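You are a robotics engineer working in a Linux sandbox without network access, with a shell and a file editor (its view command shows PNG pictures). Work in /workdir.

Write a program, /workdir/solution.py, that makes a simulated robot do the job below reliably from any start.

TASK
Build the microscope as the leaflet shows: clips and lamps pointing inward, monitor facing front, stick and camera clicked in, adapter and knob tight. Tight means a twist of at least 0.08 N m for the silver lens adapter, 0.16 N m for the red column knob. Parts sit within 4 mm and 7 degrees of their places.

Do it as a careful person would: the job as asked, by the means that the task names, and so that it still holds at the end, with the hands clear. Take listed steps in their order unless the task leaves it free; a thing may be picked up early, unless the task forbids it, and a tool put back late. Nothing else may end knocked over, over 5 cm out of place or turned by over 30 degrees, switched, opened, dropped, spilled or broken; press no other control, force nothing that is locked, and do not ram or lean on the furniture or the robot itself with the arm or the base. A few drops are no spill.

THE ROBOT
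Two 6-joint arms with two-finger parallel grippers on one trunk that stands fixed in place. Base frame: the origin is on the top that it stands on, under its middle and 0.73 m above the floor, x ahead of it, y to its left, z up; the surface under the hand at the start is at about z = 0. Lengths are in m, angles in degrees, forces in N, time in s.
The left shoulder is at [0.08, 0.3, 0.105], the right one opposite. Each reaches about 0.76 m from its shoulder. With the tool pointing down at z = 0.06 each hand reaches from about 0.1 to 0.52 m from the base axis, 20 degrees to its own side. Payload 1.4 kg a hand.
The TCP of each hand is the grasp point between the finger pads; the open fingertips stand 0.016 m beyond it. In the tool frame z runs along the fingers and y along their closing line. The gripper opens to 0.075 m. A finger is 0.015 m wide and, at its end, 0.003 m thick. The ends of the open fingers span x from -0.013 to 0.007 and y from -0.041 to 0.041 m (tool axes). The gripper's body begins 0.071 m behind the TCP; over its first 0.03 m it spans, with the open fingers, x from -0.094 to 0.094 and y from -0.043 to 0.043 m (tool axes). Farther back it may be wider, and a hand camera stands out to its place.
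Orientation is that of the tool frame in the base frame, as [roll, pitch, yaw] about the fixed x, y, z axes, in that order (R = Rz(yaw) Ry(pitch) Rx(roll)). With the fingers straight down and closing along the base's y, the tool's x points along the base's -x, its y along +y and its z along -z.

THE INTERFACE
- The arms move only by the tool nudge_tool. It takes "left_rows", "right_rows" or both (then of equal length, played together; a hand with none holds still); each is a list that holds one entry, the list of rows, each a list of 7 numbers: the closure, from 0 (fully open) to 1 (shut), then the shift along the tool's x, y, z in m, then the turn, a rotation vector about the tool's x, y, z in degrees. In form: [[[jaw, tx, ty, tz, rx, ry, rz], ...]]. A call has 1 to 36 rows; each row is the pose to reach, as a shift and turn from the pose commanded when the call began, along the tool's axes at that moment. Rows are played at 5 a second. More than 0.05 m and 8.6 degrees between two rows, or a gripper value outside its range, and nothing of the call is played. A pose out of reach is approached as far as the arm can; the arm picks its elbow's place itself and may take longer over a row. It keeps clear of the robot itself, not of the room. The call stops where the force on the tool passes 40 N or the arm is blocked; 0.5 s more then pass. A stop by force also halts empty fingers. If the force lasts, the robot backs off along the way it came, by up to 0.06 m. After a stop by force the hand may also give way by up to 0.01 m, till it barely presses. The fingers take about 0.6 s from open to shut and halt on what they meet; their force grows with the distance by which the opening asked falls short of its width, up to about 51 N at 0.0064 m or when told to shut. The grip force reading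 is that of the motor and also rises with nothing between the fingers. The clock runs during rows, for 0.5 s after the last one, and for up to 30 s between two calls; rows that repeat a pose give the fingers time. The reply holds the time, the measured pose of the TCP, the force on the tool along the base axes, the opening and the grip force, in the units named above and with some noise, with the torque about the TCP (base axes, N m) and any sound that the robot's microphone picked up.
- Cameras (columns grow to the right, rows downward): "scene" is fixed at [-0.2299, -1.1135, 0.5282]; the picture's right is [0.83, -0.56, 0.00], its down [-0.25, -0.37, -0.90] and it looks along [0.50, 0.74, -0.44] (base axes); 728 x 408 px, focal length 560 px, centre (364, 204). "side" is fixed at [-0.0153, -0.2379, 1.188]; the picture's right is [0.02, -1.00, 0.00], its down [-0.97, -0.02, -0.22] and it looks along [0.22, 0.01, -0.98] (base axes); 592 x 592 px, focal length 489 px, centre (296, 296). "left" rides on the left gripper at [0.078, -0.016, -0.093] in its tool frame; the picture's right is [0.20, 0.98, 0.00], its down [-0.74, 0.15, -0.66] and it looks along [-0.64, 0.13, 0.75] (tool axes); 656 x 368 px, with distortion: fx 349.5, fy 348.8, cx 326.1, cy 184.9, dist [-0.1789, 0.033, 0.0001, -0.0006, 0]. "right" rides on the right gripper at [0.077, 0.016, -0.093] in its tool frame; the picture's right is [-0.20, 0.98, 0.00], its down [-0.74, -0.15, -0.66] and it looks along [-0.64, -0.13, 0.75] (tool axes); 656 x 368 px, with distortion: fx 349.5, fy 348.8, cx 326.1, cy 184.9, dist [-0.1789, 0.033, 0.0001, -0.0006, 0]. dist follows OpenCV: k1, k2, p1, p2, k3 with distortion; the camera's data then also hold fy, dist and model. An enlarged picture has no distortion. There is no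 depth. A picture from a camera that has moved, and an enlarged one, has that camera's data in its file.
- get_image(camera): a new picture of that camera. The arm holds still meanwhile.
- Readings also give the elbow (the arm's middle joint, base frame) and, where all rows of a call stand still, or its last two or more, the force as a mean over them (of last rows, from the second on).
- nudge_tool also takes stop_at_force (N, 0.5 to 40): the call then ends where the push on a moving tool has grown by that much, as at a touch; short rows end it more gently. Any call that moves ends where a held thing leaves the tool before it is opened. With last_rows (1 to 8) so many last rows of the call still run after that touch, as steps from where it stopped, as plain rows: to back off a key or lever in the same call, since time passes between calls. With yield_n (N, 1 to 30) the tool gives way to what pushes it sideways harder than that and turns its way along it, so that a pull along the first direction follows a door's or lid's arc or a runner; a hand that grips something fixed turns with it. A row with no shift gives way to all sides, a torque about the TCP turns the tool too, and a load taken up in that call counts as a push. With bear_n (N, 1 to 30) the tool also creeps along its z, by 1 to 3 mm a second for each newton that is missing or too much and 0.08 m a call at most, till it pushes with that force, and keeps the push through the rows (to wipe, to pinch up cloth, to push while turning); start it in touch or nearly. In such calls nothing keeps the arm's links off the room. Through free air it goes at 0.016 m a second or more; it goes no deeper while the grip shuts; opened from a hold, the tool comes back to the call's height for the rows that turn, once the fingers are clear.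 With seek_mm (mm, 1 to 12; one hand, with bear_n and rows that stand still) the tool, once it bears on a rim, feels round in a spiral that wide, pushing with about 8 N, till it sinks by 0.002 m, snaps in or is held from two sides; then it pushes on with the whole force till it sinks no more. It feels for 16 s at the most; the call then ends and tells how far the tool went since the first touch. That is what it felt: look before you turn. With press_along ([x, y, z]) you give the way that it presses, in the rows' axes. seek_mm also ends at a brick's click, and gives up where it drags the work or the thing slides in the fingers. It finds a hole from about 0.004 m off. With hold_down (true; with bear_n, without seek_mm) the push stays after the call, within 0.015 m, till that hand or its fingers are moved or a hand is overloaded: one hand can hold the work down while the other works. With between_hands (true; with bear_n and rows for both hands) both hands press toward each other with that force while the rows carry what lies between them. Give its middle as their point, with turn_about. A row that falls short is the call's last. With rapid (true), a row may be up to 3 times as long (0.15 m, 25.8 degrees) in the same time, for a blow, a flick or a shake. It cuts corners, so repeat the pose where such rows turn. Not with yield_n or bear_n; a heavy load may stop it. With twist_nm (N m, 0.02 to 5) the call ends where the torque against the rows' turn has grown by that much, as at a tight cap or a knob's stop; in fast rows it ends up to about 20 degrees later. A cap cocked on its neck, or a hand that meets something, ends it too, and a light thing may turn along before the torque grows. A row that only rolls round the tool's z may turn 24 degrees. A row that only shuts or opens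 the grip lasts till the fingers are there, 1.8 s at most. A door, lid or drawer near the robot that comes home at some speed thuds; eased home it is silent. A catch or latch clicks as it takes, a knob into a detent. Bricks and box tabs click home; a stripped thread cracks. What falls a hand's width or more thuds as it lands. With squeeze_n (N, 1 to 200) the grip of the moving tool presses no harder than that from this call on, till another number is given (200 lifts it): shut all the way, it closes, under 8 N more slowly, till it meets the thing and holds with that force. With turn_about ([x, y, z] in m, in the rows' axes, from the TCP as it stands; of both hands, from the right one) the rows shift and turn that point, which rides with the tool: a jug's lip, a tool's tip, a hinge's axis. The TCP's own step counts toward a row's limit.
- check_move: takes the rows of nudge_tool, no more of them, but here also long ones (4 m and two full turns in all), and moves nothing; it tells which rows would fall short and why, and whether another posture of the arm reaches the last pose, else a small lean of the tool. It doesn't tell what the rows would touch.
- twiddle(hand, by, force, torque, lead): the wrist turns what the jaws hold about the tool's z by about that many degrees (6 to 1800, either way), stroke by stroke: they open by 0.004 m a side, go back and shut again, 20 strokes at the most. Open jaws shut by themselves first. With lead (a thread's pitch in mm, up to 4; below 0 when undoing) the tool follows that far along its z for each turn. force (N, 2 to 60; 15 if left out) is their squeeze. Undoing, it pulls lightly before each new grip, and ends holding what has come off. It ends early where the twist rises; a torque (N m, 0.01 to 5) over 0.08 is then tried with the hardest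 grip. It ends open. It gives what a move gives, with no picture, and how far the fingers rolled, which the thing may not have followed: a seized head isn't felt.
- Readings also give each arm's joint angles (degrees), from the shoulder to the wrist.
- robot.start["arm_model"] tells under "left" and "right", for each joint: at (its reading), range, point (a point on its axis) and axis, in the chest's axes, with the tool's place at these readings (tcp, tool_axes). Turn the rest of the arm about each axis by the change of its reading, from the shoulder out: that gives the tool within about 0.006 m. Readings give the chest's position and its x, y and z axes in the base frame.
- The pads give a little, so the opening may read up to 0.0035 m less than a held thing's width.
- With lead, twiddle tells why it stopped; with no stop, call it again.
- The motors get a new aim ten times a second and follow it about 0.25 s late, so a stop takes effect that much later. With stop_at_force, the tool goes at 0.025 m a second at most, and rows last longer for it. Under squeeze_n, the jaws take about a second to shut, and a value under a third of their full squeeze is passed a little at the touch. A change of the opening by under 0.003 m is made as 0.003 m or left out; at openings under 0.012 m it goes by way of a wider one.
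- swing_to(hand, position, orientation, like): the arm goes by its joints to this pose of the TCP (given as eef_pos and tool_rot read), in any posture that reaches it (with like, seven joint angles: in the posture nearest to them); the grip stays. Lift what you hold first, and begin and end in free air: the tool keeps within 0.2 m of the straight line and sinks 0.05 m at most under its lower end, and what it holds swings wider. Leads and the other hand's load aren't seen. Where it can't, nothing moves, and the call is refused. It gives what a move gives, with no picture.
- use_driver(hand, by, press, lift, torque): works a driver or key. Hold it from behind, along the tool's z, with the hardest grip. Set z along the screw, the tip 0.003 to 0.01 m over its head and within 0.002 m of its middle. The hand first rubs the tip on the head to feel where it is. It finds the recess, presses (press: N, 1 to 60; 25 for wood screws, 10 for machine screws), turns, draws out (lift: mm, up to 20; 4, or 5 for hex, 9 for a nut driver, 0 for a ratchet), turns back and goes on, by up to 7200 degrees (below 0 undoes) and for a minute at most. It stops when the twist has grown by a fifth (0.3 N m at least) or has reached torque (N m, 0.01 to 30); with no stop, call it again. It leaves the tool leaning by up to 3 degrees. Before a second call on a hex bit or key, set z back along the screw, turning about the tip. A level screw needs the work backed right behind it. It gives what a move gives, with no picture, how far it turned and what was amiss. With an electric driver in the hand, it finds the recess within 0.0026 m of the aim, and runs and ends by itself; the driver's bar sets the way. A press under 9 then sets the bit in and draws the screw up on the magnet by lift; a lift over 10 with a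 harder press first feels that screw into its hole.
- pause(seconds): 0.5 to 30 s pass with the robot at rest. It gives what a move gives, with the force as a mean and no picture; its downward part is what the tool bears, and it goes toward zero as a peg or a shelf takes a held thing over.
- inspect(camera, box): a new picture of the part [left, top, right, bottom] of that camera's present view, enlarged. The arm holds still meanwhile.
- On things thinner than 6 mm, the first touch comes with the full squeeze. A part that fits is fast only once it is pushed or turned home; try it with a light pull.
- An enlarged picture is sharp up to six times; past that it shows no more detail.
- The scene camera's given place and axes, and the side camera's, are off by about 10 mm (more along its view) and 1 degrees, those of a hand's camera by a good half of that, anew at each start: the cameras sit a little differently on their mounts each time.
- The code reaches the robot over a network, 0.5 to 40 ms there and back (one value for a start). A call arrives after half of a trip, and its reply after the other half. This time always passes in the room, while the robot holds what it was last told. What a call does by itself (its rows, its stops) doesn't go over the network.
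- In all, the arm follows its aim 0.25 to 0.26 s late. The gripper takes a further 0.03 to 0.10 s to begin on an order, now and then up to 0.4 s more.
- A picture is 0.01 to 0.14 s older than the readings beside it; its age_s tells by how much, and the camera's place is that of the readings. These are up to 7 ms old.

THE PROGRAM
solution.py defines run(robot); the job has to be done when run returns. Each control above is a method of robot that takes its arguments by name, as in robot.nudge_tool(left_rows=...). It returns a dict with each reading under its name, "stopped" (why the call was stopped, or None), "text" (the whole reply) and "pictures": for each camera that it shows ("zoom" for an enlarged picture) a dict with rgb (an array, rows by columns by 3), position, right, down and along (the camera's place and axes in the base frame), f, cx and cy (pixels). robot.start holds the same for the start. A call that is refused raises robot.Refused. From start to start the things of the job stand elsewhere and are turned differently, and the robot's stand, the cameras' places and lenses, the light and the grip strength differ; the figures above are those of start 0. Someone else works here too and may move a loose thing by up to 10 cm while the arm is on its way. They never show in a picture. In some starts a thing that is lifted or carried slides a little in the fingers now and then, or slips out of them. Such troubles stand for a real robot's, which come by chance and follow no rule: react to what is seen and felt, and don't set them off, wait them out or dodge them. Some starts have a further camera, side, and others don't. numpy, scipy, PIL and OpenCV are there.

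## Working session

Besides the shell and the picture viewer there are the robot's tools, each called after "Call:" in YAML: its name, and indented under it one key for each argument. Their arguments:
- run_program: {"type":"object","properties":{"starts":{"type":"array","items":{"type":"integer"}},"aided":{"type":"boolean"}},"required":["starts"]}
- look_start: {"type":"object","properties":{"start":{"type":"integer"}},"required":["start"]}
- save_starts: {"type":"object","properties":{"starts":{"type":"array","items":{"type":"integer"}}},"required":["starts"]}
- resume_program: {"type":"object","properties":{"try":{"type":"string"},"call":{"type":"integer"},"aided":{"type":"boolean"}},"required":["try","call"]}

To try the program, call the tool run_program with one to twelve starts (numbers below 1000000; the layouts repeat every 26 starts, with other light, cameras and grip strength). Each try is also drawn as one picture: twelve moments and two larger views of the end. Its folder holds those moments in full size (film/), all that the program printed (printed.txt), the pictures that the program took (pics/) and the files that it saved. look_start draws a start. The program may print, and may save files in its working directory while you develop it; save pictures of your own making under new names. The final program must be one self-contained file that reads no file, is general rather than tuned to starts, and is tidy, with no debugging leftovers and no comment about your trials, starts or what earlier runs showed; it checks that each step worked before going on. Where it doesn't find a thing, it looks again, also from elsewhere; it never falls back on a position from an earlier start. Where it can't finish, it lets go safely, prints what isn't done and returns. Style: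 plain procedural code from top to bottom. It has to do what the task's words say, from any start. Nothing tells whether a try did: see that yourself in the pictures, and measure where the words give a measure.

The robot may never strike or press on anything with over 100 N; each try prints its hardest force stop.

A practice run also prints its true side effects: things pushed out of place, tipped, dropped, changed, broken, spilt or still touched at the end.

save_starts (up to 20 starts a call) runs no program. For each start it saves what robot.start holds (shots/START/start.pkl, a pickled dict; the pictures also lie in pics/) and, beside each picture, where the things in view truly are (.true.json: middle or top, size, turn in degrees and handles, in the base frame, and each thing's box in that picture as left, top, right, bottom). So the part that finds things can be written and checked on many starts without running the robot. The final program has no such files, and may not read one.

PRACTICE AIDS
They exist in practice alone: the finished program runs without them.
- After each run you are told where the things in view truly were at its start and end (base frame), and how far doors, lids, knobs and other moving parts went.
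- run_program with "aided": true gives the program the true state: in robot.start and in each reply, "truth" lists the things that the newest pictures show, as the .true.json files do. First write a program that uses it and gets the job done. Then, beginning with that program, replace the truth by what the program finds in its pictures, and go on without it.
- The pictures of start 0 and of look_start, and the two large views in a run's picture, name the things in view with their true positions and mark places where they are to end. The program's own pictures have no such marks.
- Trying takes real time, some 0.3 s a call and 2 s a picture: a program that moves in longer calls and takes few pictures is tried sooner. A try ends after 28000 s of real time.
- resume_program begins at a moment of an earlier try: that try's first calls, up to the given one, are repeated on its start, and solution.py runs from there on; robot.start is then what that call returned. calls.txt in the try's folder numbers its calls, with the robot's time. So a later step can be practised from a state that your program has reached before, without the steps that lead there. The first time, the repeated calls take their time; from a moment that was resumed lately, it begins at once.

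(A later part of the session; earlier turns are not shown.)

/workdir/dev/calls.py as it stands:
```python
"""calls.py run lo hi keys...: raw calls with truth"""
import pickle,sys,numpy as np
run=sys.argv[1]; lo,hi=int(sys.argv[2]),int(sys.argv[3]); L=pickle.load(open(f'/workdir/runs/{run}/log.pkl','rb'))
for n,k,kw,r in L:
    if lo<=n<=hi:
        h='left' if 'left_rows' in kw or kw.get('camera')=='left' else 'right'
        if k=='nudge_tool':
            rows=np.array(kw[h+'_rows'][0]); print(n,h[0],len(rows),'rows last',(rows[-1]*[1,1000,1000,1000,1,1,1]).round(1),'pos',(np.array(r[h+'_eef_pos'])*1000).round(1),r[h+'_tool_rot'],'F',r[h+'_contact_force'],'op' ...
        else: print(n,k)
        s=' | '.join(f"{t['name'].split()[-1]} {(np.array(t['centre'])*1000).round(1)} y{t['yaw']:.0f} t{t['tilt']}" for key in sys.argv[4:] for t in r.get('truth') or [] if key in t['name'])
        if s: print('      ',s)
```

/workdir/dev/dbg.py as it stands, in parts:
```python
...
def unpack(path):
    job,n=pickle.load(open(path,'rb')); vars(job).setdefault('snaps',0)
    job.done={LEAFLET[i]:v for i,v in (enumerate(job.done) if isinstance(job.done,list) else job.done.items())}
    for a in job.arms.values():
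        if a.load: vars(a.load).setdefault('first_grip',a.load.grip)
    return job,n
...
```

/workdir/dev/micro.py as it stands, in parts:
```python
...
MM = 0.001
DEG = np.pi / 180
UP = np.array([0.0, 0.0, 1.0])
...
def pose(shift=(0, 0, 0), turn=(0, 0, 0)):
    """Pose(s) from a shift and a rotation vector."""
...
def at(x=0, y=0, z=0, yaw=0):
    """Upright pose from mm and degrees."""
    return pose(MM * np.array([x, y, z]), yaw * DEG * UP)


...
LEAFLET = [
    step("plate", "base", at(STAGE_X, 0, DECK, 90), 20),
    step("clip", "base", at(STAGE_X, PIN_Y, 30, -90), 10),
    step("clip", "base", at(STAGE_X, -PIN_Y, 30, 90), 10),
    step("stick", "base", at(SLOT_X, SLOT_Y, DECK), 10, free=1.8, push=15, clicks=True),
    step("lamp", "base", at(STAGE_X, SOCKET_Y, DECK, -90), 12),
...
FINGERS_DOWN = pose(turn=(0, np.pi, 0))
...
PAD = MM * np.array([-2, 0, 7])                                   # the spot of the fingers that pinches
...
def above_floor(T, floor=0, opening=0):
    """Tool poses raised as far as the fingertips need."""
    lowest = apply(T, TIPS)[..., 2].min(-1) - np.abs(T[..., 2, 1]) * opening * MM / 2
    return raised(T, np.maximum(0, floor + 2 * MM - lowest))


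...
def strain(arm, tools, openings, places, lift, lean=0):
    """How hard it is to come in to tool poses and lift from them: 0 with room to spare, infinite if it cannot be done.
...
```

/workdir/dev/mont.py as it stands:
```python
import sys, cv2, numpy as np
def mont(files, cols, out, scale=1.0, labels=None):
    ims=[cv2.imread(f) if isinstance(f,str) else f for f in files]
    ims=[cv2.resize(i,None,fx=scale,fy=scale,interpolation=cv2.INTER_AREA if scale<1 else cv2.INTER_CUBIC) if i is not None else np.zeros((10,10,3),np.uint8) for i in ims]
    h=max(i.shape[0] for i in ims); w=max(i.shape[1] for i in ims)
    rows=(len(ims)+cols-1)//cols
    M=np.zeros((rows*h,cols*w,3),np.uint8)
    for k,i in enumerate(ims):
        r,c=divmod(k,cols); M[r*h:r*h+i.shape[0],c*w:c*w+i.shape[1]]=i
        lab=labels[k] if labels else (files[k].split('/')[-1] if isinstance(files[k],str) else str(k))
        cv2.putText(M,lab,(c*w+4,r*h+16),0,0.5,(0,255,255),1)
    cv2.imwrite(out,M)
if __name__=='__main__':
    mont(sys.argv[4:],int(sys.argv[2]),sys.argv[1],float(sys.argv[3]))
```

```bash
cd /workdir; cat src/80_plan.py | sed -n 1,110p
```

```text
# ---------------------------------------------------------------------------------------------------
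# Choosing grasps that lead from where a part lies to where it goes
# ---------------------------------------------------------------------------------------------------

PAD = MM * np.array([-2, 0, 7])                                   # the spot of the fingers that pinches
TIPS = MM * np.array([(5.7, 0, 15.7), (-7.5, 0, 15.7)])
BACK = pose(np.outer([0, -0.017, -0.035], UP))                    # the way in and out along the fingers
WIDER = 16                                                        # opening beyond a part's width, to come round it
LOOSER = 10                                                       # the same, to leave it
OPENINGS = (WIDER, LOOSER, 7)
EXTRA_MOVE = 0.45                                                 # cost of handing a part over or putting it down


def above_floor(T, floor=0, opening=0):
    """Tool poses raised as far as the fingertips need."""
    lowest = apply(T, TIPS)[..., 2].min(-1) - np.abs(T[..., 2, 1]) * opening * MM / 2
    return raised(T, np.maximum(0, floor + 2 * MM - lowest))


def hand_balls(hand, width, grip):
    """Centres and radii of the balls round an open hand on its way in to a grip."""
    balls = arm_balls(hand, width + WIDER)
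    balls = balls[balls[:, 0] == 6]
    return apply(grip @ BACK[::2], balls[:, 1:4]).reshape(-1, 3), np.tile(balls[:, 4], 2)


@lru_cache(None)
def grips_for(kind, hand, fallen=False):
    """The ways to hold a part: tool poses in its frame, the widths pinched and a cost for being second best."""
    found, tilts = [], range(-180, 180, 6) if fallen else range(-102, 103, 6)
    pinches = [(np.eye(4), *pinch) for pinch in PARTS[kind].pinches]
    pinches += [(ACROSS, *pinch) for pinch in PARTS[kind].edgewise if fallen]
    for side, cost, width, points, azimuths in pinches:
        for point, azimuth, tilt in product(points, azimuths, tilts):
            grip = at(*point) @ side @ at(yaw=azimuth - 90) @ pose(turn=(0, tilt * DEG, 0)) @ FINGERS_DOWN @ pose(-PAD)
            grip = above_floor(grip)
            centres, radii = hand_balls(hand, width, grip)
            gap = (distances(centres, SHAPES[kind].solids) - radii).min()
            if gap > 2.5 * MM:
                found.append((grip, width, cost + 0.001 * abs(tilt) + 0.05 * (tilt > 0) + 0.3 * (gap < 4 * MM)))
    poses, widths, costs = map(np.array, zip(*found))
    return Record(poses=poses, widths=widths, costs=costs)


def strain_of(ease, least=0.1):
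    return np.where(ease > least, 1.5 * (1 - np.minimum(ease, 1)) ** 2, np.inf)


def strain(arm, tools, openings, places, lift, lean=0):
    """How hard it is to come in to tool poses and lift from them: 0 with room to spare, infinite if it cannot be done.

    On its way in the tool may lean a little to spare a joint, and on its way up by lean degrees.
    With each failed try at a step, less room will do."""
    shares, least = np.array([0.3, 0.6, 1]), 0.1 - 0.12 * arm.job.failures
    ease = np.where(joint_room(arm, joints_for(arm, tools)) > 0, 1.0, -1)
    tools, openings, near = tools[ease > 0, None], np.broadcast_to(openings, ease.shape)[ease > 0], ease > 0
    joints = joints_for(arm, np.concatenate([tools @ BACK, raised(tools, lift * shares)], 1))
    room = joint_room(arm, joints) / DEG + np.r_[0, 4, 9, lean * shares]
    each = np.where(swing_is_safe(joints), room / 8, -1).min(1)
    for opening in np.unique(openings):
        some = (each > least) & (openings == opening)
        if some.any():
            each[some] = np.minimum(each[some], clearance(arm, joints[some], opening, places, enough=5 * MM).min(1) / (5 * MM))
    ease[near] = each
    return strain_of(ease, least)


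def skewed(grips, twist, lean):
    """Grips that come in turned about the vertical and leaning sideways; a light part turns with the closing fingers."""
    pinch = apply(grips, [PAD])[..., 0, :]
    return pose(pinch) @ at(yaw=twist) @ pose(turn=lean * DEG * np.cross(grips[..., :3, 1], UP)) @ pose(-pinch) @ grips


def strain_on_table(arm, rests, grips, places, twist=0, lean=0, floor=0):
    plain, openings = rests[:, None] @ grips.poses, grips.widths + WIDER + abs(twist)
    slant, tools = np.abs(plain[..., 2, 1]), above_floor(skewed(plain, twist, lean), floor, openings)
    tools[(slant > 0.25) & (tools[..., 2, 3] > plain[..., 2, 3] + 2 * MM)] = np.nan
    return strain(arm, tools, openings, places, 0.03, 5) + abs(twist) / 20 + abs(lean) / 10 + slant / 2


def strain_at_goal(arm, goals, grips, widths, step, places):
    """The strain at each of a step's goals, with that of leaning, of reaching far and of a screwed part's stroke."""
    tools = goals[:, None] @ grips
    each = strain(arm, tools, widths + LOOSER, places, step.depth + 4 * MM)
    joints, over = (joints_for(arm, raised(tools[np.isfinite(each)], height)) for height in (0, step.depth))
    pushing = own_clearance(arm, joints + lean_for(arm, joints, goals[0, :3, 3], -step.push * UP), 0)
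    stretch = np.maximum(0, 1 - (over[:, 2] - arm.offsets[2] - LOWEST[2]) / (20 * DEG))
    each[np.isfinite(each)] += (np.clip(0.4 - pushing / 0.015, 0, 1) + 1.5 * stretch ** 2
                                + 0.2 * np.maximum(0, gravity_torques(arm, joints)[:, 1] - 11))
    each += 2 * np.linalg.norm(step.seats[:, :2, 2], axis=1, keepdims=True)
    return np.max([np.roll(each, turn, 0) for turn in range(1 + step.stroke // 15)], 0)


def has_room(name, poses, places, margin):
    """At which poses a part keeps a margin to all else but the table."""
    S = shape_of(name)
    skin = apply(poses, np.vstack([S.corners[::2], S.inside[::2]])).reshape(-1, 3)
    gaps = [distances(apply(inv(T), skin), shape_of(other).solids) for other, T in places.items() if other != "table"]
    return np.min(gaps, 0).reshape(len(poses), -1).min(1) > margin


def by_passing(job, name, grips, costs, places):
    """For each hand and grip, the least cost of going on by handing the part over in the air, and how that is done."""
    spots = job.rng.uniform((0.26, -0.15, 0.12), (0.42, 0.15, 0.24), (600, 3))
    leans = job.rng.normal(size=spots.shape) * job.rng.choice((0.25, 0.7, 1.3), (len(spots), 1), p=(0.4, 0.4, 0.2))
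    meetings = pose(spots, leans) @ YAWS[job.rng.integers(len(YAWS), size=len(spots))]
    meetings, found = meetings[has_room(name, meetings, places, 0.03)][:320], {}
    for giver, taker in permutations(job.arms.values()):
        give, take, after = grips[giver.hand], grips[taker.hand], costs[taker.hand]
        best, moves = found[giver.hand] = np.full(len(give.poses), np.inf), np.full(len(give.poses), None)
```

View /tmp/a.jpg

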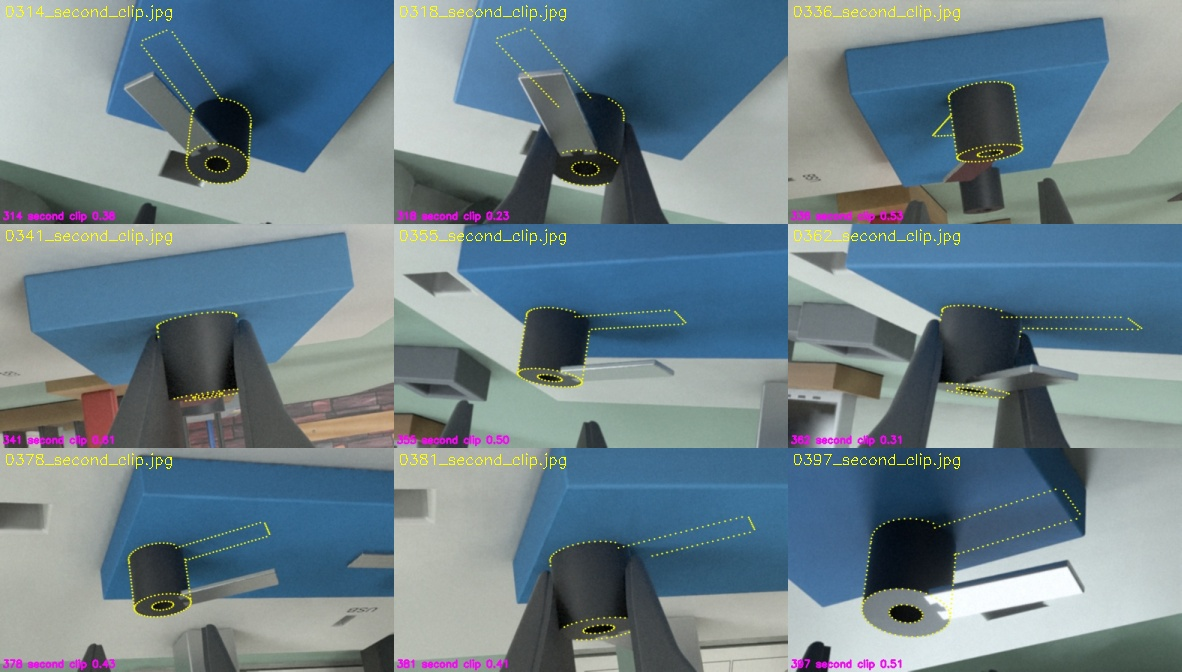

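```bash
cd /workdir; sed -n 60,101p src/70_look.py; sed -n '/^def rests_of/,$p' src/70_look.py | head -5; sed -n 290,480p src/70_look.py
```

```text
    for corners, colour in sorted(solids, key=lambda s: pic.pose[2, :3] @ s[0].mean(0)):
        if corners[:, 2].min() > 0.02:
            mask = cv2.fillConvexPoly(np.zeros(known.shape, np.uint8), cv2.convexHull(project(pic, corners).astype(np.int32)), 1)
            known = np.where(mask, colour_map(pic, colour), known) if mask.any() else known
    return np.clip(2 - 2 * known, 0, 1)


def occluders(pic, name, T):
    """The fingers and the known things that may hide a thing at T, the latter set low to spare edges that rest on them."""
    job = pic.arm.job
    places = job.places | {part: T @ place for part, place in job.contents.get(name, {}).items()}
    if pic.arm.load:
        places[pic.arm.load.name] = pic.pose @ inv(pic.arm.mount) @ pic.arm.load.pose
    target = project(pic, apply(inv(pic.pose) @ T, shape_of(name).corners))
    things = [(pic.fingers, inv(pic.arm.mount), 0.7 * MM)]
    for other, place in places.items():
        S, seen = shape_of(other), inv(pic.pose) @ place
        pixels = project(pic, apply(seen, S.corners))
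        if other != name and S.visible and (pixels.min(0) < target.max(0)).all() and (pixels.max(0) > target.min(0)).all():
            things.append((S, inv(pic.pose) @ raised(place, -2 * MM), 0.5 * MM))
    return things


def measure(pic, name, guess, cover):
    """The pose of a thing near a guess, the share of its edges met, and the information gained."""
    T, score, info = fit(pic, shape_of(name), inv(pic.pose) @ guess, cover, occluders(pic, name, guess), pic.arm.job.rng)
    return pic.pose @ T, score, info


def shows_tongue(pic, name, T):
    points, _ = visible_edges(pic, shape_of(name), inv(pic.pose) @ T, occluders(pic, name, T))
    return (points[:, 0] > 8 * MM).sum() > 16


def find_tongue(pic, name, hub):
    """A clip's pose, turned about its hub to where the edges tell most about that turn; None if the picture does not tell."""
    poses, scores, infos = map(np.array, zip(*[measure(pic, name, T, spread(0.7, (0.3, 0.3, 6))) for T in hub @ YAWS]))
    merit = scores * infos[:, 5, 5]
    best = poses[merit.argmax()]
    stands_out = merit.max() > 2.5 * merit[np.abs(yaw_of(inv(best) @ poses)) > 20].max()
    return best if stands_out and shows_tongue(pic, name, hub) and shows_tongue(pic, name, best) else None

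            best = np.argmax(apart - 0.25 * np.abs(options - arm.joints).max(1))
            distance = np.linalg.norm(options - options[best], axis=1)
            apart = distance if count == 0 else np.minimum(apart, distance)
            travel(arm, options[best])
            base, doubt = job.places["base"], max(0.25, 0.7 ** len(arm.sightings))
            pic = photograph(arm, apply(base, 1.1 * SHAPES["base"].corners))
            T, score, info = measure(pic, "base", base, spread(14 * doubt, 3 * doubt, inv(base) @ pic.pose))
            if score > 0.45:
                note_sighting(pic, T, info)
        if len(arm.sightings) < 6:
            raise Trouble(f"the {arm.hand} arm could not be calibrated")
    job.places["surroundings"] = job.places["loose parts"] = job.places["base"]


def centre_of(name, T):
    return apply(T, shape_of(name).inside).mean(0)


def floor_under(name, T):
    return apply(T, shape_of(name).corners)[:, 2].min()


def is_flat(name, T):
    """Whether a thing lies on the table with one of its axes upright."""
    return np.abs(T[2, :3]).max() > 0.97 and floor_under(name, T) < 4 * MM


def has_fallen(job, name):
    T = job.places[name]
    return not (holder_round(job, name) or (T[2, 2] > 0.999 and is_flat(name, T)))


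def can_rest(job, name, T):
    """Whether a thing at T keeps out of all that is known, and lies flat on the table or else touches something."""
    inside = apply(T, shape_of(name).inside)
    gap = min(distances(apply(inv(place), inside), shape_of(other).solids).min() for other, place in job.places.items()
              if other not in ("table", "loose parts", "surroundings"))
    return gap > -3 * MM and (is_flat(name, T) or gap < 12 * MM)


def tumbles(name):
    """The poses, apart from their yaw, in which a part may lie or lean on the table or on something low."""
    for axis, angle, floor in product(np.eye(3)[:2], range(0, 360, 30), (0, 0.02, 0.035)):
        turn = pose(turn=angle * DEG * axis)
        if (angle % 180 or axis[0]) and (turn[2, 2] > -0.1 or not PARTS[kind_of(name)].reversible):
            yield pose(np.r_[-centre_of(name, turn)[:2], floor - floor_under(name, turn)]) @ turn


def showing(pics, name, T):
    """The three pictures that show a thing best."""
    shown = []
    for pic in pics:
        points = apply(inv(pic.pose) @ T, shape_of(name).corners)
        share = np.mean(in_frame(pic, points) * sample(pic, open_view(pic), points))
        shown.append(share ** 4 * pic.f / abs(points[:, 2].mean()) if share > 0.6 else 0)
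    return [pics[i] for i in np.argsort(shown)[:-4:-1] if shown[i]]


def confirm(pics, name, guess, lean):
    """Fits a thing, which may lean by some degrees, in the pictures that show it best.

    Gives its mean pose and the mean share of edges met."""
    def fits_round(T, slack, turn):
        axes = inv(T) @ pose(centre_of(name, T))
        cover = spread(slack * np.array([6, 6, 1.5 + 0.5 * lean]), (0.5 + slack * lean, 0.5 + slack * lean, turn), axes)
        return [measure(pic, name, T, cover) for pic in showing(pics, name, guess)]

    T, score, _ = max(fits_round(guess, 1, 12), key=lambda f: f[1], default=(guess, 0, None))
    if score < 0.3:
        return T, score / 2
    for slack in (0.4, 0.2) if lean else (0.4,):
        fits = fits_round(T, slack, 2)
        scores = np.array([f[1] for f in fits]) + 1e-3
        T = T @ from_vector(np.average([to_vector(inv(T) @ f[0]) for f in fits], 0, scores ** 4))
    return T, scores.mean()


def confirm_filled(job, pics, name, guess, lean):
    """The same, with what stands in a holder counting for more than the holder itself."""
    T, score = confirm(pics, name, guess, lean)
    inside = [confirm(pics, part, T @ place, 0)[1] for part, place in job.contents.get(name, {}).items()]
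    return T, (score + 2 * np.mean(inside or score)) / 3


def candidates(job, pics, name, middle, half, fallen):
    """Poses at which a loose thing may be, each with the share of its edges met and the merit of its colours."""
    turn = PARTS[kind_of(name)].turn
    yaws = yaw_of(YAWS) if fallen else yaw_of(job.places["base"]) + np.arange(-turn / 2, turn / 2 + (not turn), 7.5)
    guesses = [guess for rest in (tumbles(name) if fallen else [np.eye(4)])
               for guess in likely_poses(pics, name, middle, half, yaws, rest)]
    guesses = (guess for guess in sorted(guesses, key=lambda g: -g[1]) if can_rest(job, name, guess[0]))
    guesses = list(islice(guesses, 40 if fallen else 10))
    return [(*confirm_filled(job, pics, name, T, 12 * fallen), merit) for T, merit in guesses if merit > guesses[0][1] - 0.25]


def spot(job, pics, name, middle, half, wanted, looks=0, fallen=False):
    """Looks for a loose thing in pictures of a part of the table, and notes its place. Tells whether it was found.

    Until a place has met the wanted share of edges in two pictures, it takes some closer looks at the likeliest ones."""
    looked = []
    while True:
        fits = candidates(job, pics, name, middle, half, fallen)
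        T, score, _ = max(fits, key=lambda f: f[1] + 0.5 * f[2], default=(None, 0, 0))
        if score > wanted and len(showing(pics, name, T)) > 1:
            break
        centres = [centre_of(name, T) for T, _, _ in sorted(fits, key=lambda f: -0.5 * f[1] - f[2])]
        centres = [centre for centre in centres if all(np.linalg.norm(centre - other) > 0.04 for other in looked)]
        if not centres or len(looked) == looks:
            return False
        looked.append(centres[0])
        pics += views_of(job, centres[0], 0.09, 2)
    if kind_of(name) == "clip":
        turned = (find_tongue(pic, name, T) for pic in showing(pics, name, T))
        T = next((place for place in turned if place is not None), T)
    job.places |= {name: T} | {part: T @ place for part, place in job.contents.get(name, {}).items()}
    return True


def survey(job):
    """Finds all loose things on the table round the base, the plain ones before the doubtful ones."""
    base, pics = job.places["base"], []
    for shift, wanted in ((0, 0.44), (0.04, 0.37), (-0.04, 0.3)):
        for y, x in ((0.34, -0.07), (0.34, 0.16), (0.15, 0.16), (0.15, -0.07), (-0.22, -0.07), (-0.22, 0.16),
                     (-0.44, 0.16), (-0.44, -0.07)):
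            pics += views_of(job, apply(base, [(x + shift, y + shift, 0)])[0], 0.135, 2)
        for looks, name in product((0, 3), LOOSE):
            if name not in job.places:
                spot(job, pics, name, base[:2, 3] + (0.04, -0.06), (0.28, 0.5), wanted + 0.04 * (not looks), looks)
        if all(name in job.places for name in LOOSE):
            del job.places["loose parts"]
            return
    raise Trouble("not found: " + ", ".join(name for name in LOOSE if name not in job.places))


def holder_round(job, name):
    """The wooden holder that a part stands in, if any."""
    return next((holder for holder, parts in job.contents.items() if name in parts), None)


def steps_left(job):
    return [step for step in LEAFLET if step not in job.done]


def spot_at_seat(job, name, last, wanted):
    """Looks whether a part that was last near its seat has dropped onto it, and notes its place if so."""
    step = steps_left(job)[0]
    seat = job.places[step.parent] @ step.seat
    if kind_of(name) != step.kind or np.linalg.norm((last - seat)[:2, 3]) > 0.09:
        return False
    seat = min(seat @ symmetries(name), key=lambda T: np.linalg.norm(T - last))
    pics = views_of(job, centre_of(name, raised(seat, step.depth / 2)), 0.12, 3)
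    fits = [confirm(pics, name, raised(seat, height), 4) for height in np.linspace(0, step.depth, 2 + int(step.depth / 0.008))]
    T, score = max(fits, key=lambda f: f[1])
    if score > wanted:
        job.places[name] = T
    return score > wanted


def find_again(job, name):
    """Looks for a thing round its last place, and then farther afield, standing or fallen over."""
    name = holder_round(job, name) or name
    lost = {thing: job.places.pop(thing) for thing in (name, *job.contents.get(name, ()))}
    last, pics, wanted = centre_of(name, lost[name]) * (1, 1, 0), [], 0.46 - 0.02 * job.failures
    job.places["loose parts"] = job.places["base"]
    try:
        if spot_at_seat(job, name, lost[name], wanted):
            return
        for half, shifts in ((0.13, [(0, 0)]), (0.25, product((-0.1, 0.1), repeat=2))):
            for shift in shifts:
                pics += views_of(job, last + (*shift, 0), 0.15, 3)
            for looks, fallen in ((1, False), (2, name not in job.contents)):
                if pics and spot(job, pics, name, last[:2], (half, half), wanted, looks, fallen):
                    return
        raise Trouble(f"the {name} was not found again")
    finally:
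        job.places = lost | job.places
        del job.places["loose parts"]


def follow_base(job):
    """Looks whether the base has been pushed, and if so notes the new places of all that is built on it."""
    last = job.places["base"]
    seen, score = confirm(views_of(job, last[:3, 3], 0.16, 3), "base", last, 0)
    seen = upright(seen)
    if score > 0.4 and np.linalg.norm(to_vector(inv(last) @ seen) * [1, 1, 1, 0.1, 0.1, 0.1]) > 1.8 * MM:
        job.places |= {name: seen @ inv(last) @ job.places[name] for name in ("base", *job.done.values())}


def begin(robot):
    job = Record(robot=robot, rng=np.random.default_rng(0), arms={}, calibration=np.zeros(51), done={}, missing=[],
                 contents={holder: dict(parts) for holder, parts in CONTENTS.items()}, snaps=0, failures=0,
```

```bash
cd /workdir; sed -n '/\[213\] BASE/,/\[250\]/p' runs/042_start176/log.txt | cut -c1-170 | head -60; ls runs/042_start176/fits | grep -E "^02[1-4]" | tr '\n' ' '
```

```text
   [213] BASE [-0.9  0.2 -0.4 -0.1  0.   0.2] 0.71
   [225] tongue (-0.0, 'err=[-0.5 -1.3 -1.7] tilt=[1.8 1.2] yaw=-0.7')
[225] found again second clip [ 396. -102.   18.   -3.   -0. -125.] err=[-0.5 -1.3 -1.7] tilt=[1.8 1.2] yaw=-0.7
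   [225] PLAN second clip 0.23 r+48
   [229] r second clip 0.50 d=[-1.  -2.4  1.2  0.3  1.2  0. ] err=[-1.9  0.9 -0.5] tilt=[0.9 0.5] yaw=-0.7
   [231] r second clip 0.51 d=[-0.7 -0.4  1.   0.1  0.5  0.1] err=[-1.8  1.8  0.6] tilt=[0.5 0.2] yaw=-0.6
   [238] r second clip 0.40 d=[ 0.  -0.1 -2.6  0.2 -0.2  0. ] err=[-1.   0.6 -0.4] tilt=[0.3 0.2] yaw=-55.7
   [238] tongue None
   [239] r second clip 0.35 d=[-0.2 -0.4 -2.6  0.1 -0.1  0. ] err=[-1.1  1.  -0.5] tilt=[0.3 0.1] yaw=-55.7
   [239] load True [ 1.6 -0.   2.2 -0.   0.1  0. ]
   [239] close_on r tool [ 397.95 -103.72   38.89] q [  17.   32.   -1.  -20.  -48. -103.] F [1.6, -0.9, 1.7] M [-0.01, -0.02, 0.01] open 13.7 t 539.0
   [241] r second clip 0.39 d=[-0.3 -0.7  0.  -0.2  0.1 -0. ] err=[-1.7  0.9  0.4] tilt=[0.7 0. ] yaw=-54.9
   [241] r second clip 0.38 d=[ 0.1 -0.1 -2.4  0.4 -0.2  0. ] err=[-1.2 -0.2  0.6] tilt=[0.5 0.5] yaw=-54.9
   [241] r second clip 0.39 d=[-0.7 -1.2  8.9 -0.5  0.2 -0. ] err=[-1.9  1.5  0.3] tilt=[ 0.8 -0.2] yaw=-54.9
   [241] r second clip 0.16 d=[-0.6 -1.3  1.9  0.2 -0.1 -0. ] err=[ -2.2   1.4 -15.6] tilt=[0.5 0.4] yaw=-54.9
   [241] r second clip 0.44 d=[ 0.6  0.8 -0.2  4.1 -2.4 -0. ] err=[-1.  -0.8  0.3] tilt=[-1.4  4.5] yaw=-54.9
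   [241] load True [ 1.1  0.1  2.7 -0.  -0.2  0. ]
   [241] PLAN second clip 0.00 r+48
[241] saved held2
   [241] seat [-25. -45.  30.   0.   0.  90.]
   [241] hover 30.0
   [244] r second clip 0.29 d=[ 0.1  0.3 -0.4  0.1 -0.1 -0. ] err=[0.9 1.4 0.7] tilt=[-0.  -0.9] yaw=-55.1
   [244] r second clip 0.33 d=[ 0.5  1.1 -2.7  0.8 -0.5 -0. ] err=[-1.   2.4  1. ] tilt=[ 0.8 -1.3] yaw=-55.1
   [244] r second clip 0.27 d=[-0.3 -0.5  8.4 -0.3  0.2  0. ] err=[1.8 0.9 0.5] tilt=[-0.4 -0.6] yaw=-55.1
   [244] r second clip 0.15 d=[-0.4 -0.9  2.3 -0.1  0.  -0. ] err=[  2.2   0.9 -14.6] tilt=[-0.2 -0.8] yaw=-55.1
   [244] r second clip 0.33 d=[ 1.4  2.5 -0.1  1.3 -0.7 -0. ] err=[-1.3  2.6  1.1] tilt=[ 1.1 -1.5] yaw=-55.1
   [244] load True [ 1.6 -0.   2.7 -0.  -0.   0. ]
   [245] r base 0.56 d=[-0.2  0.9  0.  -0.1  0.1  0.2] 
   [249] r second clip 0.26 d=[-0.   0.   0.2  0.2 -0.1 -0. ] err=[0.7 1.  0.2] tilt=[ 0.3 -0.1] yaw=-54.9
   [249] r second clip 0.26 d=[ 0.4  0.7 -2.6  0.8 -0.5 -0. ] err=[-0.8  1.9  0.5] tilt=[ 0.9 -0.4] yaw=-54.9
   [249] r second clip 0.22 d=[-0.6 -1.1  3.7  0.5 -0.3 -0. ] err=[ 1.8  0.5 -5.3] tilt=[ 0.6 -0.3] yaw=-54.9
   [249] r second clip 0.14 d=[-0.2 -0.5  2.  -0.2  0.1  0. ] err=[  1.2   0.8 -16. ] tilt=[-0.2  0.2] yaw=-54.9
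   [249] r second clip 0.27 d=[ 0.7  1.2 -0.4  6.3 -3.7 -0. ] err=[-0.5  1.8 -0.4] tilt=[ 6.3 -3.6] yaw=-55.1
   [249] load True [ 1.8 -0.   3.2 -0.   7.2  0. ]
   [250] r base 0.60 d=[-0.3  0.9  0.4 -0.1  0.2  0.1] 
0213_base.jpg 0229_second_clip.jpg 0231_second_clip.jpg 0238_second_clip.jpg 0239_second_clip.jpg 0241_second_clip.jpg 0244_second_clip.jpg 0245_base.jpg 0249_second_clip.jpg 
```

```bash
cd /workdir/dev; ls ../runs/042_start161/*.pkl | tr '\n' ' '; cat > tc.py <<'E'
from dbg import *
def room(job,name,turn,opening=22,n=16000):
    step=[s for s,v in job.done.items() if v==name][0]
    goal=job.places['base']@step.seat; place=goal@at(yaw=turn)
    around, tilt, lean = DEG * job.rng.uniform((0, -100, -12), (360, 100, 12), (n, 3)).T
    grips = (pose(12 * MM * UP, np.outer(around, UP)) @ pose(turn=np.outer(lean, (1, 0, 0))) @ pose(turn=np.outer(tilt, (0, 1, 0))) @ FINGERS_DOWN @ pose(-PAD))
    others={o:T for o,T in job.places.items() if o!=name}
    grips = above_floor(grips, 0, opening); out=[]
    for arm in job.arms.values():
        c=strain(arm, np.array([place, goal])[:, None] @ grips, opening, others, 0).max(0)+np.abs(lean)
        i=c.argmin(); out.append(f'{arm.hand[0]} n={np.isfinite(c).sum()} best {c[i]:.2f} ({around[i]/DEG:.0f},{tilt[i]/DEG:.0f})')
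    return out
for run in sys.argv[1:]:
    for st in ('before10','before14'):
        job,n=unpack(f'/workdir/runs/{run}/{st}.pkl')
        if st=='before14': job.places['monitor']=job.places['bracket']@LEAFLET[14].seat
        for f in (0,2):
            job.failures=f
            t=time.time(); print(run,st,'fail',f,[ (name[:3],room(job,name,t_)) for name,t_ in ((job.done[LEAFLET[1]],-7),(job.done[LEAFLET[2]],7))],round(time.time()-t))
E
timeout 500 python3 tc.py 042_start161 042_start167 042_start151 042_start157 042_start159 | cut -c1-260
```

```text
../runs/042_start161/before0.pkl ../runs/042_start161/before1.pkl ../runs/042_start161/before10.pkl ../runs/042_start161/before11.pkl ../runs/042_start161/before12.pkl ../runs/042_start161/before13.pkl ../runs/042_start161/before14.pkl ../runs/042_start161/before2.pkl ../runs/042_start161/before3.pkl ../runs/042_start161/before4.pkl ../runs/042_start161/before5.pkl ../runs/042_start161/before6.pkl ../runs/042_start161/before7.pkl ../runs/042_start161/before8.pkl ../runs/042_start161/before9.pkl ../runs/042_start161/held0.pkl ../runs/042_start161/held1.pkl ../runs/042_start161/held10.pkl ../runs/042_start161/held11.pkl ../runs/042_start161/held12.pkl ../runs/042_start161/held13.pkl ../runs/042_start161/held14.pkl ../runs/042_start161/held2.pkl ../runs/042_start161/held3.pkl ../runs/042_start161/held4.pkl ../runs/042_start161/held5.pkl ../runs/042_start161/held6.pkl ../runs/042_start161/held7.pkl ../runs/042_start161/held8.pkl ../runs/042_start161/held9.pkl ../runs/042_start161/log.pkl ../runs/042_start161/pics.pkl ../runs/042_start161/surveyed.pkl ../runs/042_start161/trouble1020.pkl ../runs/042_start161/trouble1022.pkl ../runs/042_start161/trouble1024.pkl ../runs/042_start161/trouble1026.pkl ../runs/042_start161/trouble1028.pkl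 ../runs/042_start161/trouble1030.pkl ../runs/042_start161/trouble1032.pkl ../runs/042_start161/trouble1034.pkl 
```

```bash
cd /workdir/dev; timeout 500 python3 tc.py 042_start161 042_start167 042_start151 042_start157 042_start159 2>&1 | tail -30 | cut -c1-260; sed -n 120,200p dbg.py | cut -c1-260
```

```text
    def before(name,f):
        f0=getattr(m,name)
        def g(*a,**k): f(*a,**k); return f0(*a,**k)
        setattr(m,name,g)
    N=lambda arm:f'   [{arm.job.robot.n}]'; F=lambda arm:arm.job.robot.last[arm.hand+'_contact_force']
    after('wipe',lambda r,arm,goal,*a:print(N(arm),'wiped',rel(arm,goal),F(arm),'q',(arm.joints/DEG).round(0)))
    after('move_to_height',lambda r,arm,goal,h:print(N(arm),f'to {h/MM:.1f}',rel(arm,goal),F(arm)))
    after('engage',lambda r,arm,step,goal,l:print(N(arm),'engage',r,rel(arm,raised(goal,step.depth))))
    after('slide_home',lambda r,arm,step,goal:print(N(arm),'slide_home',r,rel(arm,goal)))
    after('screw',lambda r,arm,step,goal:print(N(arm),'screw',r,rel(arm,goal)))
    after('stroke_range',lambda r,arm,j:print(N(arm),'stroke',r))
    after('click_in',lambda r,arm,s:print(N(arm),'click_in',r))
    after('press',lambda r,arm,f:f>6 and state(arm,f'press {f}'))
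    after('twist_of',lambda r,reply,arm,axis:print(N(arm),f'twist {r:.3f}',rel(arm,axis),reply[arm.hand+'_contact_force']))
    after('close_on',lambda r,arm,*a:state(arm,'close_on'))
    after('see_load',lambda r,arm,**k:print(N(arm),'load',True,vec(pose(-PAD)@arm.load.pose@arm.load.first_grip@pose(PAD)).round(1)))
    after('gap_to_seat',lambda r,arm,name,step,seat:print(N(arm),'GAP',name,r and round(r,2),versus(arm.job.robot.truth,name,arm.job.places[name])))
    after('see_on_parent',lambda r,arm,name,parent,*d:print(N(arm),'on parent',name,None if r is None else vec(inv(inv(arm.job.places[parent])@arm.job.places[name])@r).round(1)))
    after('clear_view',lambda r,arm,names:print(N(arm),'clear_view',arm.hand,names,round(r[1],2)))
    after('clip_turn',lambda r,job,name,goal:print(f'   [{job.robot.n}] CLIP',name,r and round(r,1),'true',versus(job.robot.truth,name,goal)))
    after('turn_clip',lambda r,job,name,goal:say(f'[{job.robot.n}] turned',name))
    before('find_tongue',lambda *a:Q.append(getattr(m,'QUIET',False)) or setattr(m,'QUIET',True))
    after('find_tongue',lambda r,pic,name,hub:setattr(m,'QUIET',Q.pop()) or print(f'   [{pic.n}] tongue',None if r is None else (round(float(yaw_of(inv(hub)@r)),1),versus(pic.truth,name,r))))
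    def confirmed(r,pics,name,guess,lean):
        if name=='base': say(f'   [{pics[-1].n}] BASE',vec(inv(guess)@r[0]).round(1),round(r[1],2))
    after('confirm',confirmed)
    after('hovering',lambda r,arm,place:print(N(arm),'hover',np.round((tool_pose(arm,r)@arm.load.pose-place)[2,3]*1000)))
    before('carry_out',lambda p:print(N(p.arm),'PLAN',p.name,words(p)))
    before('insert',lambda arm,step,seat:(save(arm.job,f'held{len(arm.job.done)}'),print(N(arm),'seat',vec(seat).round(1))))
    before('find_again',lambda job,name:setattr(m,'QUIET',True))
    def found(r,job,name): m.QUIET=False; say(f'[{job.robot.n}] found again',name,vec(job.places[name]).round(0),versus(job.robot.truth,name,job.places[name]))
    after('find_again',found)
    def begun(job,step):
        m.QUIET=False; print('=====',step.kind,job.robot.last['time_s'],round(time.time()-T0)); save(job,f'before{len(job.done)}'); pickle.dump(PICS,open('pics.pkl','wb'))
    before('persist',begun)
    before('survey',lambda job:(say('base',vec(job.places['base'])),setattr(m,'QUIET',True)))
    def surveyed(r,job):
        truth=all_truth(PICS)
        for n,T in job.places.items(): print(n,vec(T),versus(truth,n,T))
        save(job,'surveyed')
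    after('survey',surveyed)
    after('begin',lambda job,robot:JOB.append(job))
    def told(text):
        job=JOB[-1]; say(f'[{job.robot.n}] >>',text)
        e=sys.exc_info()[1]
        if e:
            print(''.join(traceback.format_tb(e.__traceback__)[-5:])); m.QUIET=False
            for a in job.arms.values(): state(a,a.load.name if a.load else '-')
            save(job,f'trouble{job.robot.n}')
            if job.robot.truth is not None and len(job.done)<15:
                snap(job,'trouble'); print(brief(job.robot.truth,steps_left(job)[0].kind.split()[-1]))
    m.print=told
JOB=[]; Q=[]
def brief(truth,*names): return ' | '.join(f"{t['name'].split()[-1]} {np.array(t['centre'])*1000} yaw {t['yaw']} tilt {t['tilt']}" for n in names for t in truth if n in t['name'])
def full(robot,path=None):
    """whole job, or the rest of it from a saved state"""
    hook(); tolog(); trace_in()
    try:
        if path:
            job=load(robot,path); JOB.append(job)
            try:
                if 'trouble' in path: m.free_hands(job); m.follow_base(job)
                m.build(job)
                m.print('built')
            except (Trouble,robot.Refused) as t: m.print(f'stopped {t}')
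            m.withdraw(job)
        else: m.run(Spy(robot))
    except Exception: say(traceback.format_exc()[-1500:])
    finish(JOB[-1])
def level_views(job,name,z,count=2,near=0.13,far=0.22,lo=62,hi=88):
    arm=job.arms['right']; target=job.places[name][:3,3]*(1,1,0)+z*MM*UP; set_jaw(arm,75); last=None
    around,slant,roll,distance,up,aside=job.rng.uniform((0,lo*DEG,0,near,8*DEG,-0.3),(2*np.pi,hi*DEG,2*np.pi,far,16*DEG,0.3),(40000,6)).T
    cam=(pose(target,np.outer(around,UP))@pose(turn=np.outer(slant,(0,1,0)))@pose(np.outer(distance,UP),np.outer(roll,UP))@FINGERS_DOWN@pose(turn=np.c_[-up,aside,0*up]))
    q=joints_for(arm,cam@inv(arm.mount)); q=q[joint_room(arm,q)>4*DEG]; q=q[swing_is_safe(q)][:2500]; q=q[room_at(arm,q)>0.012]
    if len(q)==0: return say('no view',name)
    eye=camera_pose(arm,q)[:,:3,3]; way=(eye-target)/np.linalg.norm(eye-target,axis=1)[:,None]; merit=-way[:,2]
    for i in range(len(q)):
        line=np.linspace(eye[i],target,25)
        for o,T in job.places.items():
            if o not in(name,'holder','stand','monitor' if name=='stand' else '') and distances(apply(inv(T),line),shape_of(o).solids).min()<0.015: merit[i]-=1
    for k in range(count):
```

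```bash
cd /workdir/dev; timeout 60 python3 -u tc.py 042_start161; echo rc $?
```

```text
042_start161 before10 fail 0 [('sec', ['l n=28 best 0.33 (8,-60)', 'r n=2 best 1.23 (253,52)']), ('fir', ['l n=0 best inf (223,85)', 'r n=1 best 1.03 (164,12)'])] 32
rc 124
```

```bash
cd /workdir; for r in "449 454" "475 478" "505 510" "526 530" "562 570"; do python3 dev/calls.py 042_start161 $r | cut -c1-170; echo; done; grep twist runs/042_start161/log.txt | head -60 | cut -c1-100 | awk 'NR%3==0'
```

```text
449 r 2 rows last [ 1.   1.4 -1.2 -0.1  1.  -0.1  4.9] pos [ 286.4 -266.4  173. ] [178.7, 11.4, 134.6] F [1.0, -0.4, 3.5] op 0.0347   t 814.2
450 r 4 rows last [ 1.  -0.   2.1 -0.9 -0.4 -0.3 -0.3] pos [ 286.4 -266.3  173.1] [178.6, 11.4, 134.2] F [-0.4, 0.6, 1.6] op 0.0347   t 815.6
451 r 3 rows last [0.4 0.  0.  0.  0.  0.  0. ] pos [ 286.4 -266.5  173. ] [178.7, 11.4, 134.2] F [-0.4, 0.0, 0.6] op 0.0455   t 816.7
452 r 29 rows last [   0.4   -6.     0.4   -2.   -26.8   -1.  -122.7] pos [ 289.1 -271.5  172.9] [-179.8, 13.9, -100.0] F [-1.2, -0.7, -0.9] op 0.0455   t 823.1
453 r 3 rows last [1. 0. 0. 0. 0. 0. 0.] pos [ 289.1 -271.4  172.9] [-179.8, 13.8, -100.0] F [-1.7, 0.3, 0.3] op 0.0347   t 824.4
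454 r 9 rows last [ 1.   3.6  4.   3.8  8.4  0.7 40. ] pos [ 288.1 -271.3  172.3] [179.4, 13.6, -139.9] F [0.9, 1.2, 2.6] op 0.0347   t 826.7

475 r 3 rows last [0.4 0.  0.  0.  0.  0.  0. ] pos [ 288.2 -267.4  171.9] [178.5, 11.5, 134.3] F [-0.4, 0.8, -0.1] op 0.0455   t 871.7
476 r 29 rows last [   0.4   -4.5    1.1   -2.3  -26.8   -0.9 -122.7] pos [ 289.4 -271.6  172.6] [-179.7, 13.7, -100.3] F [-1.8, 0.2, -3.5] op 0.0455   t 878.1
477 r 3 rows last [1. 0. 0. 0. 0. 0. 0.] pos [ 288.5 -271.1  172.7] [180.0, 13.7, -100.1] F [-1.7, -0.4, 0.2] op 0.0347   t 879.4
478 r 9 rows last [ 1.   3.6  4.   3.8  8.4  0.7 40. ] pos [ 287.4 -272.   172.1] [179.4, 13.1, -140.0] F [1.9, 1.0, 4.2] op 0.0347   t 881.7

505 r 2 rows last [ 1.  -0.2  0.3 -0.5  0.9 -0.2  4.9] pos [ 286.5 -267.4  170.2] [179.1, 11.1, 134.7] F [-1.7, -0.1, 11.6] op 0.0343   t 915.3
506 r 4 rows last [  1.   -9.6   9.3 -14.1  -4.2  -3.4   0.6] pos [ 287.  -266.8  171.2] [178.8, 11.2, 134.4] F [-0.1, 0.2, 3.1] op 0.0343   t 916.6
507 r 3 rows last [0.4 0.  0.  0.  0.  0.  0. ] pos [ 289.2 -266.5  170.7] [178.6, 11.3, 134.2] F [0.5, 0.1, 0.2] op 0.0451   t 917.9
508 r 29 rows last [   0.4   -5.1    1.3   -5.   -26.9   -1.8 -122.9] pos [ 288.8 -272.3  172. ] [-179.9, 13.5, -100.5] F [-3.7, -1.1, -3.9] op 0.0451   t 924.2
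509 r 3 rows last [1. 0. 0. 0. 0. 0. 0.] pos [ 289.4 -271.3  171.5] [-179.9, 13.7, -99.9] F [1.0, -0.3, 0.4] op 0.0343   t 925.5
510 r 3 rows last [ 1.  11.1 14.5 20.8 -3.9  2.4 10.4] pos [ 288.3 -272.7  169.6] [180.0, 13.7, -108.0] F [0.1, -0.7, 13.6] op 0.0343   t 926.7

526 r 4 rows last [  1.   -9.4   9.9 -13.4  -4.   -3.1  -0.1] pos [ 287.1 -266.3  170.4] [179.1, 11.0, 135.3] F [-2.3, -0.2, 2.5] op 0.0343   t 941.8
527 r 3 rows last [0.4 0.  0.  0.  0.  0.  0. ] pos [ 288.4 -266.2  170.3] [178.9, 11.1, 135.2] F [-1.1, 0.4, 1.4] op 0.0451   t 943.1
528 r 29 rows last [   0.4   -5.3    0.7   -5.8  -26.6   -2.3 -122.3] pos [ 289.1 -272.4  171.2] [-179.7, 13.6, -100.2] F [-0.8, -0.3, -1.7] op 0.0451   t 949.4
529 r 3 rows last [1. 0. 0. 0. 0. 0. 0.] pos [ 290.  -272.1  172. ] [-179.7, 13.5, -100.0] F [-1.2, 0.2, 0.1] op 0.0343   t 950.7
530 r 3 rows last [ 1.  11.1 14.5 20.8 -3.9  2.4 10.4] pos [ 289.2 -272.5  170.4] [180.0, 13.5, -107.4] F [-0.2, 0.9, 15.4] op 0.0343   t 951.8

562 r 18 rows last [1.  2.1 0.2 3.5 0.1 1.8 1.5] pos [ 287.8 -269.7  190.8] [178.7, 19.0, -151.2] F [-0.9, 0.1, -0.9] op 0.0409   t 999.0
563 r 4 rows last [ 1.   9.8  2.4  6.9 -1.   2.9  0.4] pos [ 287.3 -269.5  190. ] [178.6, 18.7, -151.5] F [-0.2, -2.2, 4.4] op 0.0409   t 1000.4
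564 r 4 rows last [ 1.  10.2  2.3  7.6 -1.   3.1  0.5] pos [ 286.8 -269.4  189. ] [178.7, 18.7, -151.4] F [1.3, -0.3, 12.3] op 0.0409   t 1001.7
565 r 4 rows last [ 1.   7.4  1.4  5.1 -0.6  2.2  0.4] pos [ 286.3 -270.   188.6] [178.8, 18.5, -151.4] F [0.8, -0.6, 16.0] op 0.0409   t 1003.0
566 r 4 rows last [ 1.   6.8  1.5  4.3 -0.7  2.3  0.4] pos [ 286.5 -270.3  186.2] [178.9, 18.5, -151.5] F [1.5, -0.2, 19.5] op 0.0409  snap t 1004.3
567 r 4 rows last [  1.  -26.7  -7.2 -20.2   3.6  -9.6  -1.4] pos [ 287.1 -269.5  188.6] [179.1, 19.4, -151.5] F [-2.5, -1.1, 3.0] op 0.0409   t 1005.6
568 r 3 rows last [0.2 0.  0.  0.  0.  0.  0. ] pos [ 287.3 -269.8  186. ] [178.9, 18.8, -151.6] F [0.1, 0.5, 1.2] op 0.0577   t 1007.0
569 r 4 rows last [  0.2  -3.6   2.4 -41.5   0.2  -2.3  -0.6] pos [ 277.4 -273.1  218.6] [179.0, 19.5, -151.3] F [-1.4, 1.9, -2.9] op 0.0577   t 1008.3
570 inspect

   [438] twist 0.082 [-0.9  0.4 -0.1 -0.7  0.  10.1] [0.7, -0.3, 2.3]
   [441] twist 0.044 [ -0.8  -0.4  -0.3   1.8   0.  -74.4] [2.0, 1.0, 3.7]
   [448] twist 0.061 [ -0.9   0.8   0.1   1.8   0.2 -69.6] [-3.0, -0.3, -0.3]
   [455] twist 0.052 [  0.7  -0.9  -0.6   0.5  -0.  -29.6] [1.1, 0.3, 2.9]
   [462] twist 0.103 [ 0.5  0.6 -0.5 -0.6 -0.1 10.4] [2.7, 0.9, 2.6]
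   [465] twist 0.086 [  0.4  -0.7  -1.1   1.9  -0.1 -74.7] [2.0, 1.0, 3.5]
   [472] twist 0.084 [ -0.1  -0.6  -0.9   1.6   0.  -69.7] [-2.3, -0.8, 0.8]
   [479] twist 0.059 [  0.4  -0.4  -0.5   0.4  -0.  -29.5] [0.6, 0.1, 1.4]
   [482] twist 0.090 [ -0.5  -0.5  -2.4   1.    0.1 -53.7] [-1.1, -0.7, 12.2]
   [485] twist 0.080 [ -0.5  -1.1  -2.4   1.7   0.3 -75. ] [-0.8, -0.1, 13.6]
   [492] twist 0.072 [-0.2 -0.5 -2.4 -1.3  0.5 26.3] [0.4, 0.5, 14.1]
   [495] twist 0.066 [-0.7 -0.8 -2.7 -0.5  0.4  2. ] [1.6, 1.0, 15.3]
   [498] twist 0.084 [ -1.   -0.2  -2.6   0.1   0.6 -21.6] [0.6, -0.4, 12.2]
   [501] twist 0.092 [ -1.2  -0.2  -2.8   1.    0.5 -45.6] [0.1, -0.2, 13.0]
   [504] twist 0.050 [ -1.   -0.2  -3.2   1.7   0.5 -69.5] [-0.6, 1.3, 12.4]
   [511] twist 0.082 [ 0.3 -0.1 -3.  -1.3  0.2 34.3] [0.2, 0.6, 12.9]
   [514] twist 0.084 [-0.3 -0.1 -3.2 -0.8  0.6 10.4] [-0.4, -0.7, 14.0]
   [517] twist 0.039 [ -0.6   0.3  -3.2  -0.3   0.5 -13.7] [-0.5, 1.6, 12.3]
   [520] twist 0.075 [ -1.2   0.1  -3.7   0.5   0.7 -37.5] [-0.8, -0.4, 9.9]
   [523] twist 0.116 [ -1.1   0.4  -4.    1.3   0.5 -61.6] [-1.9, -0.1, 10.5]
```

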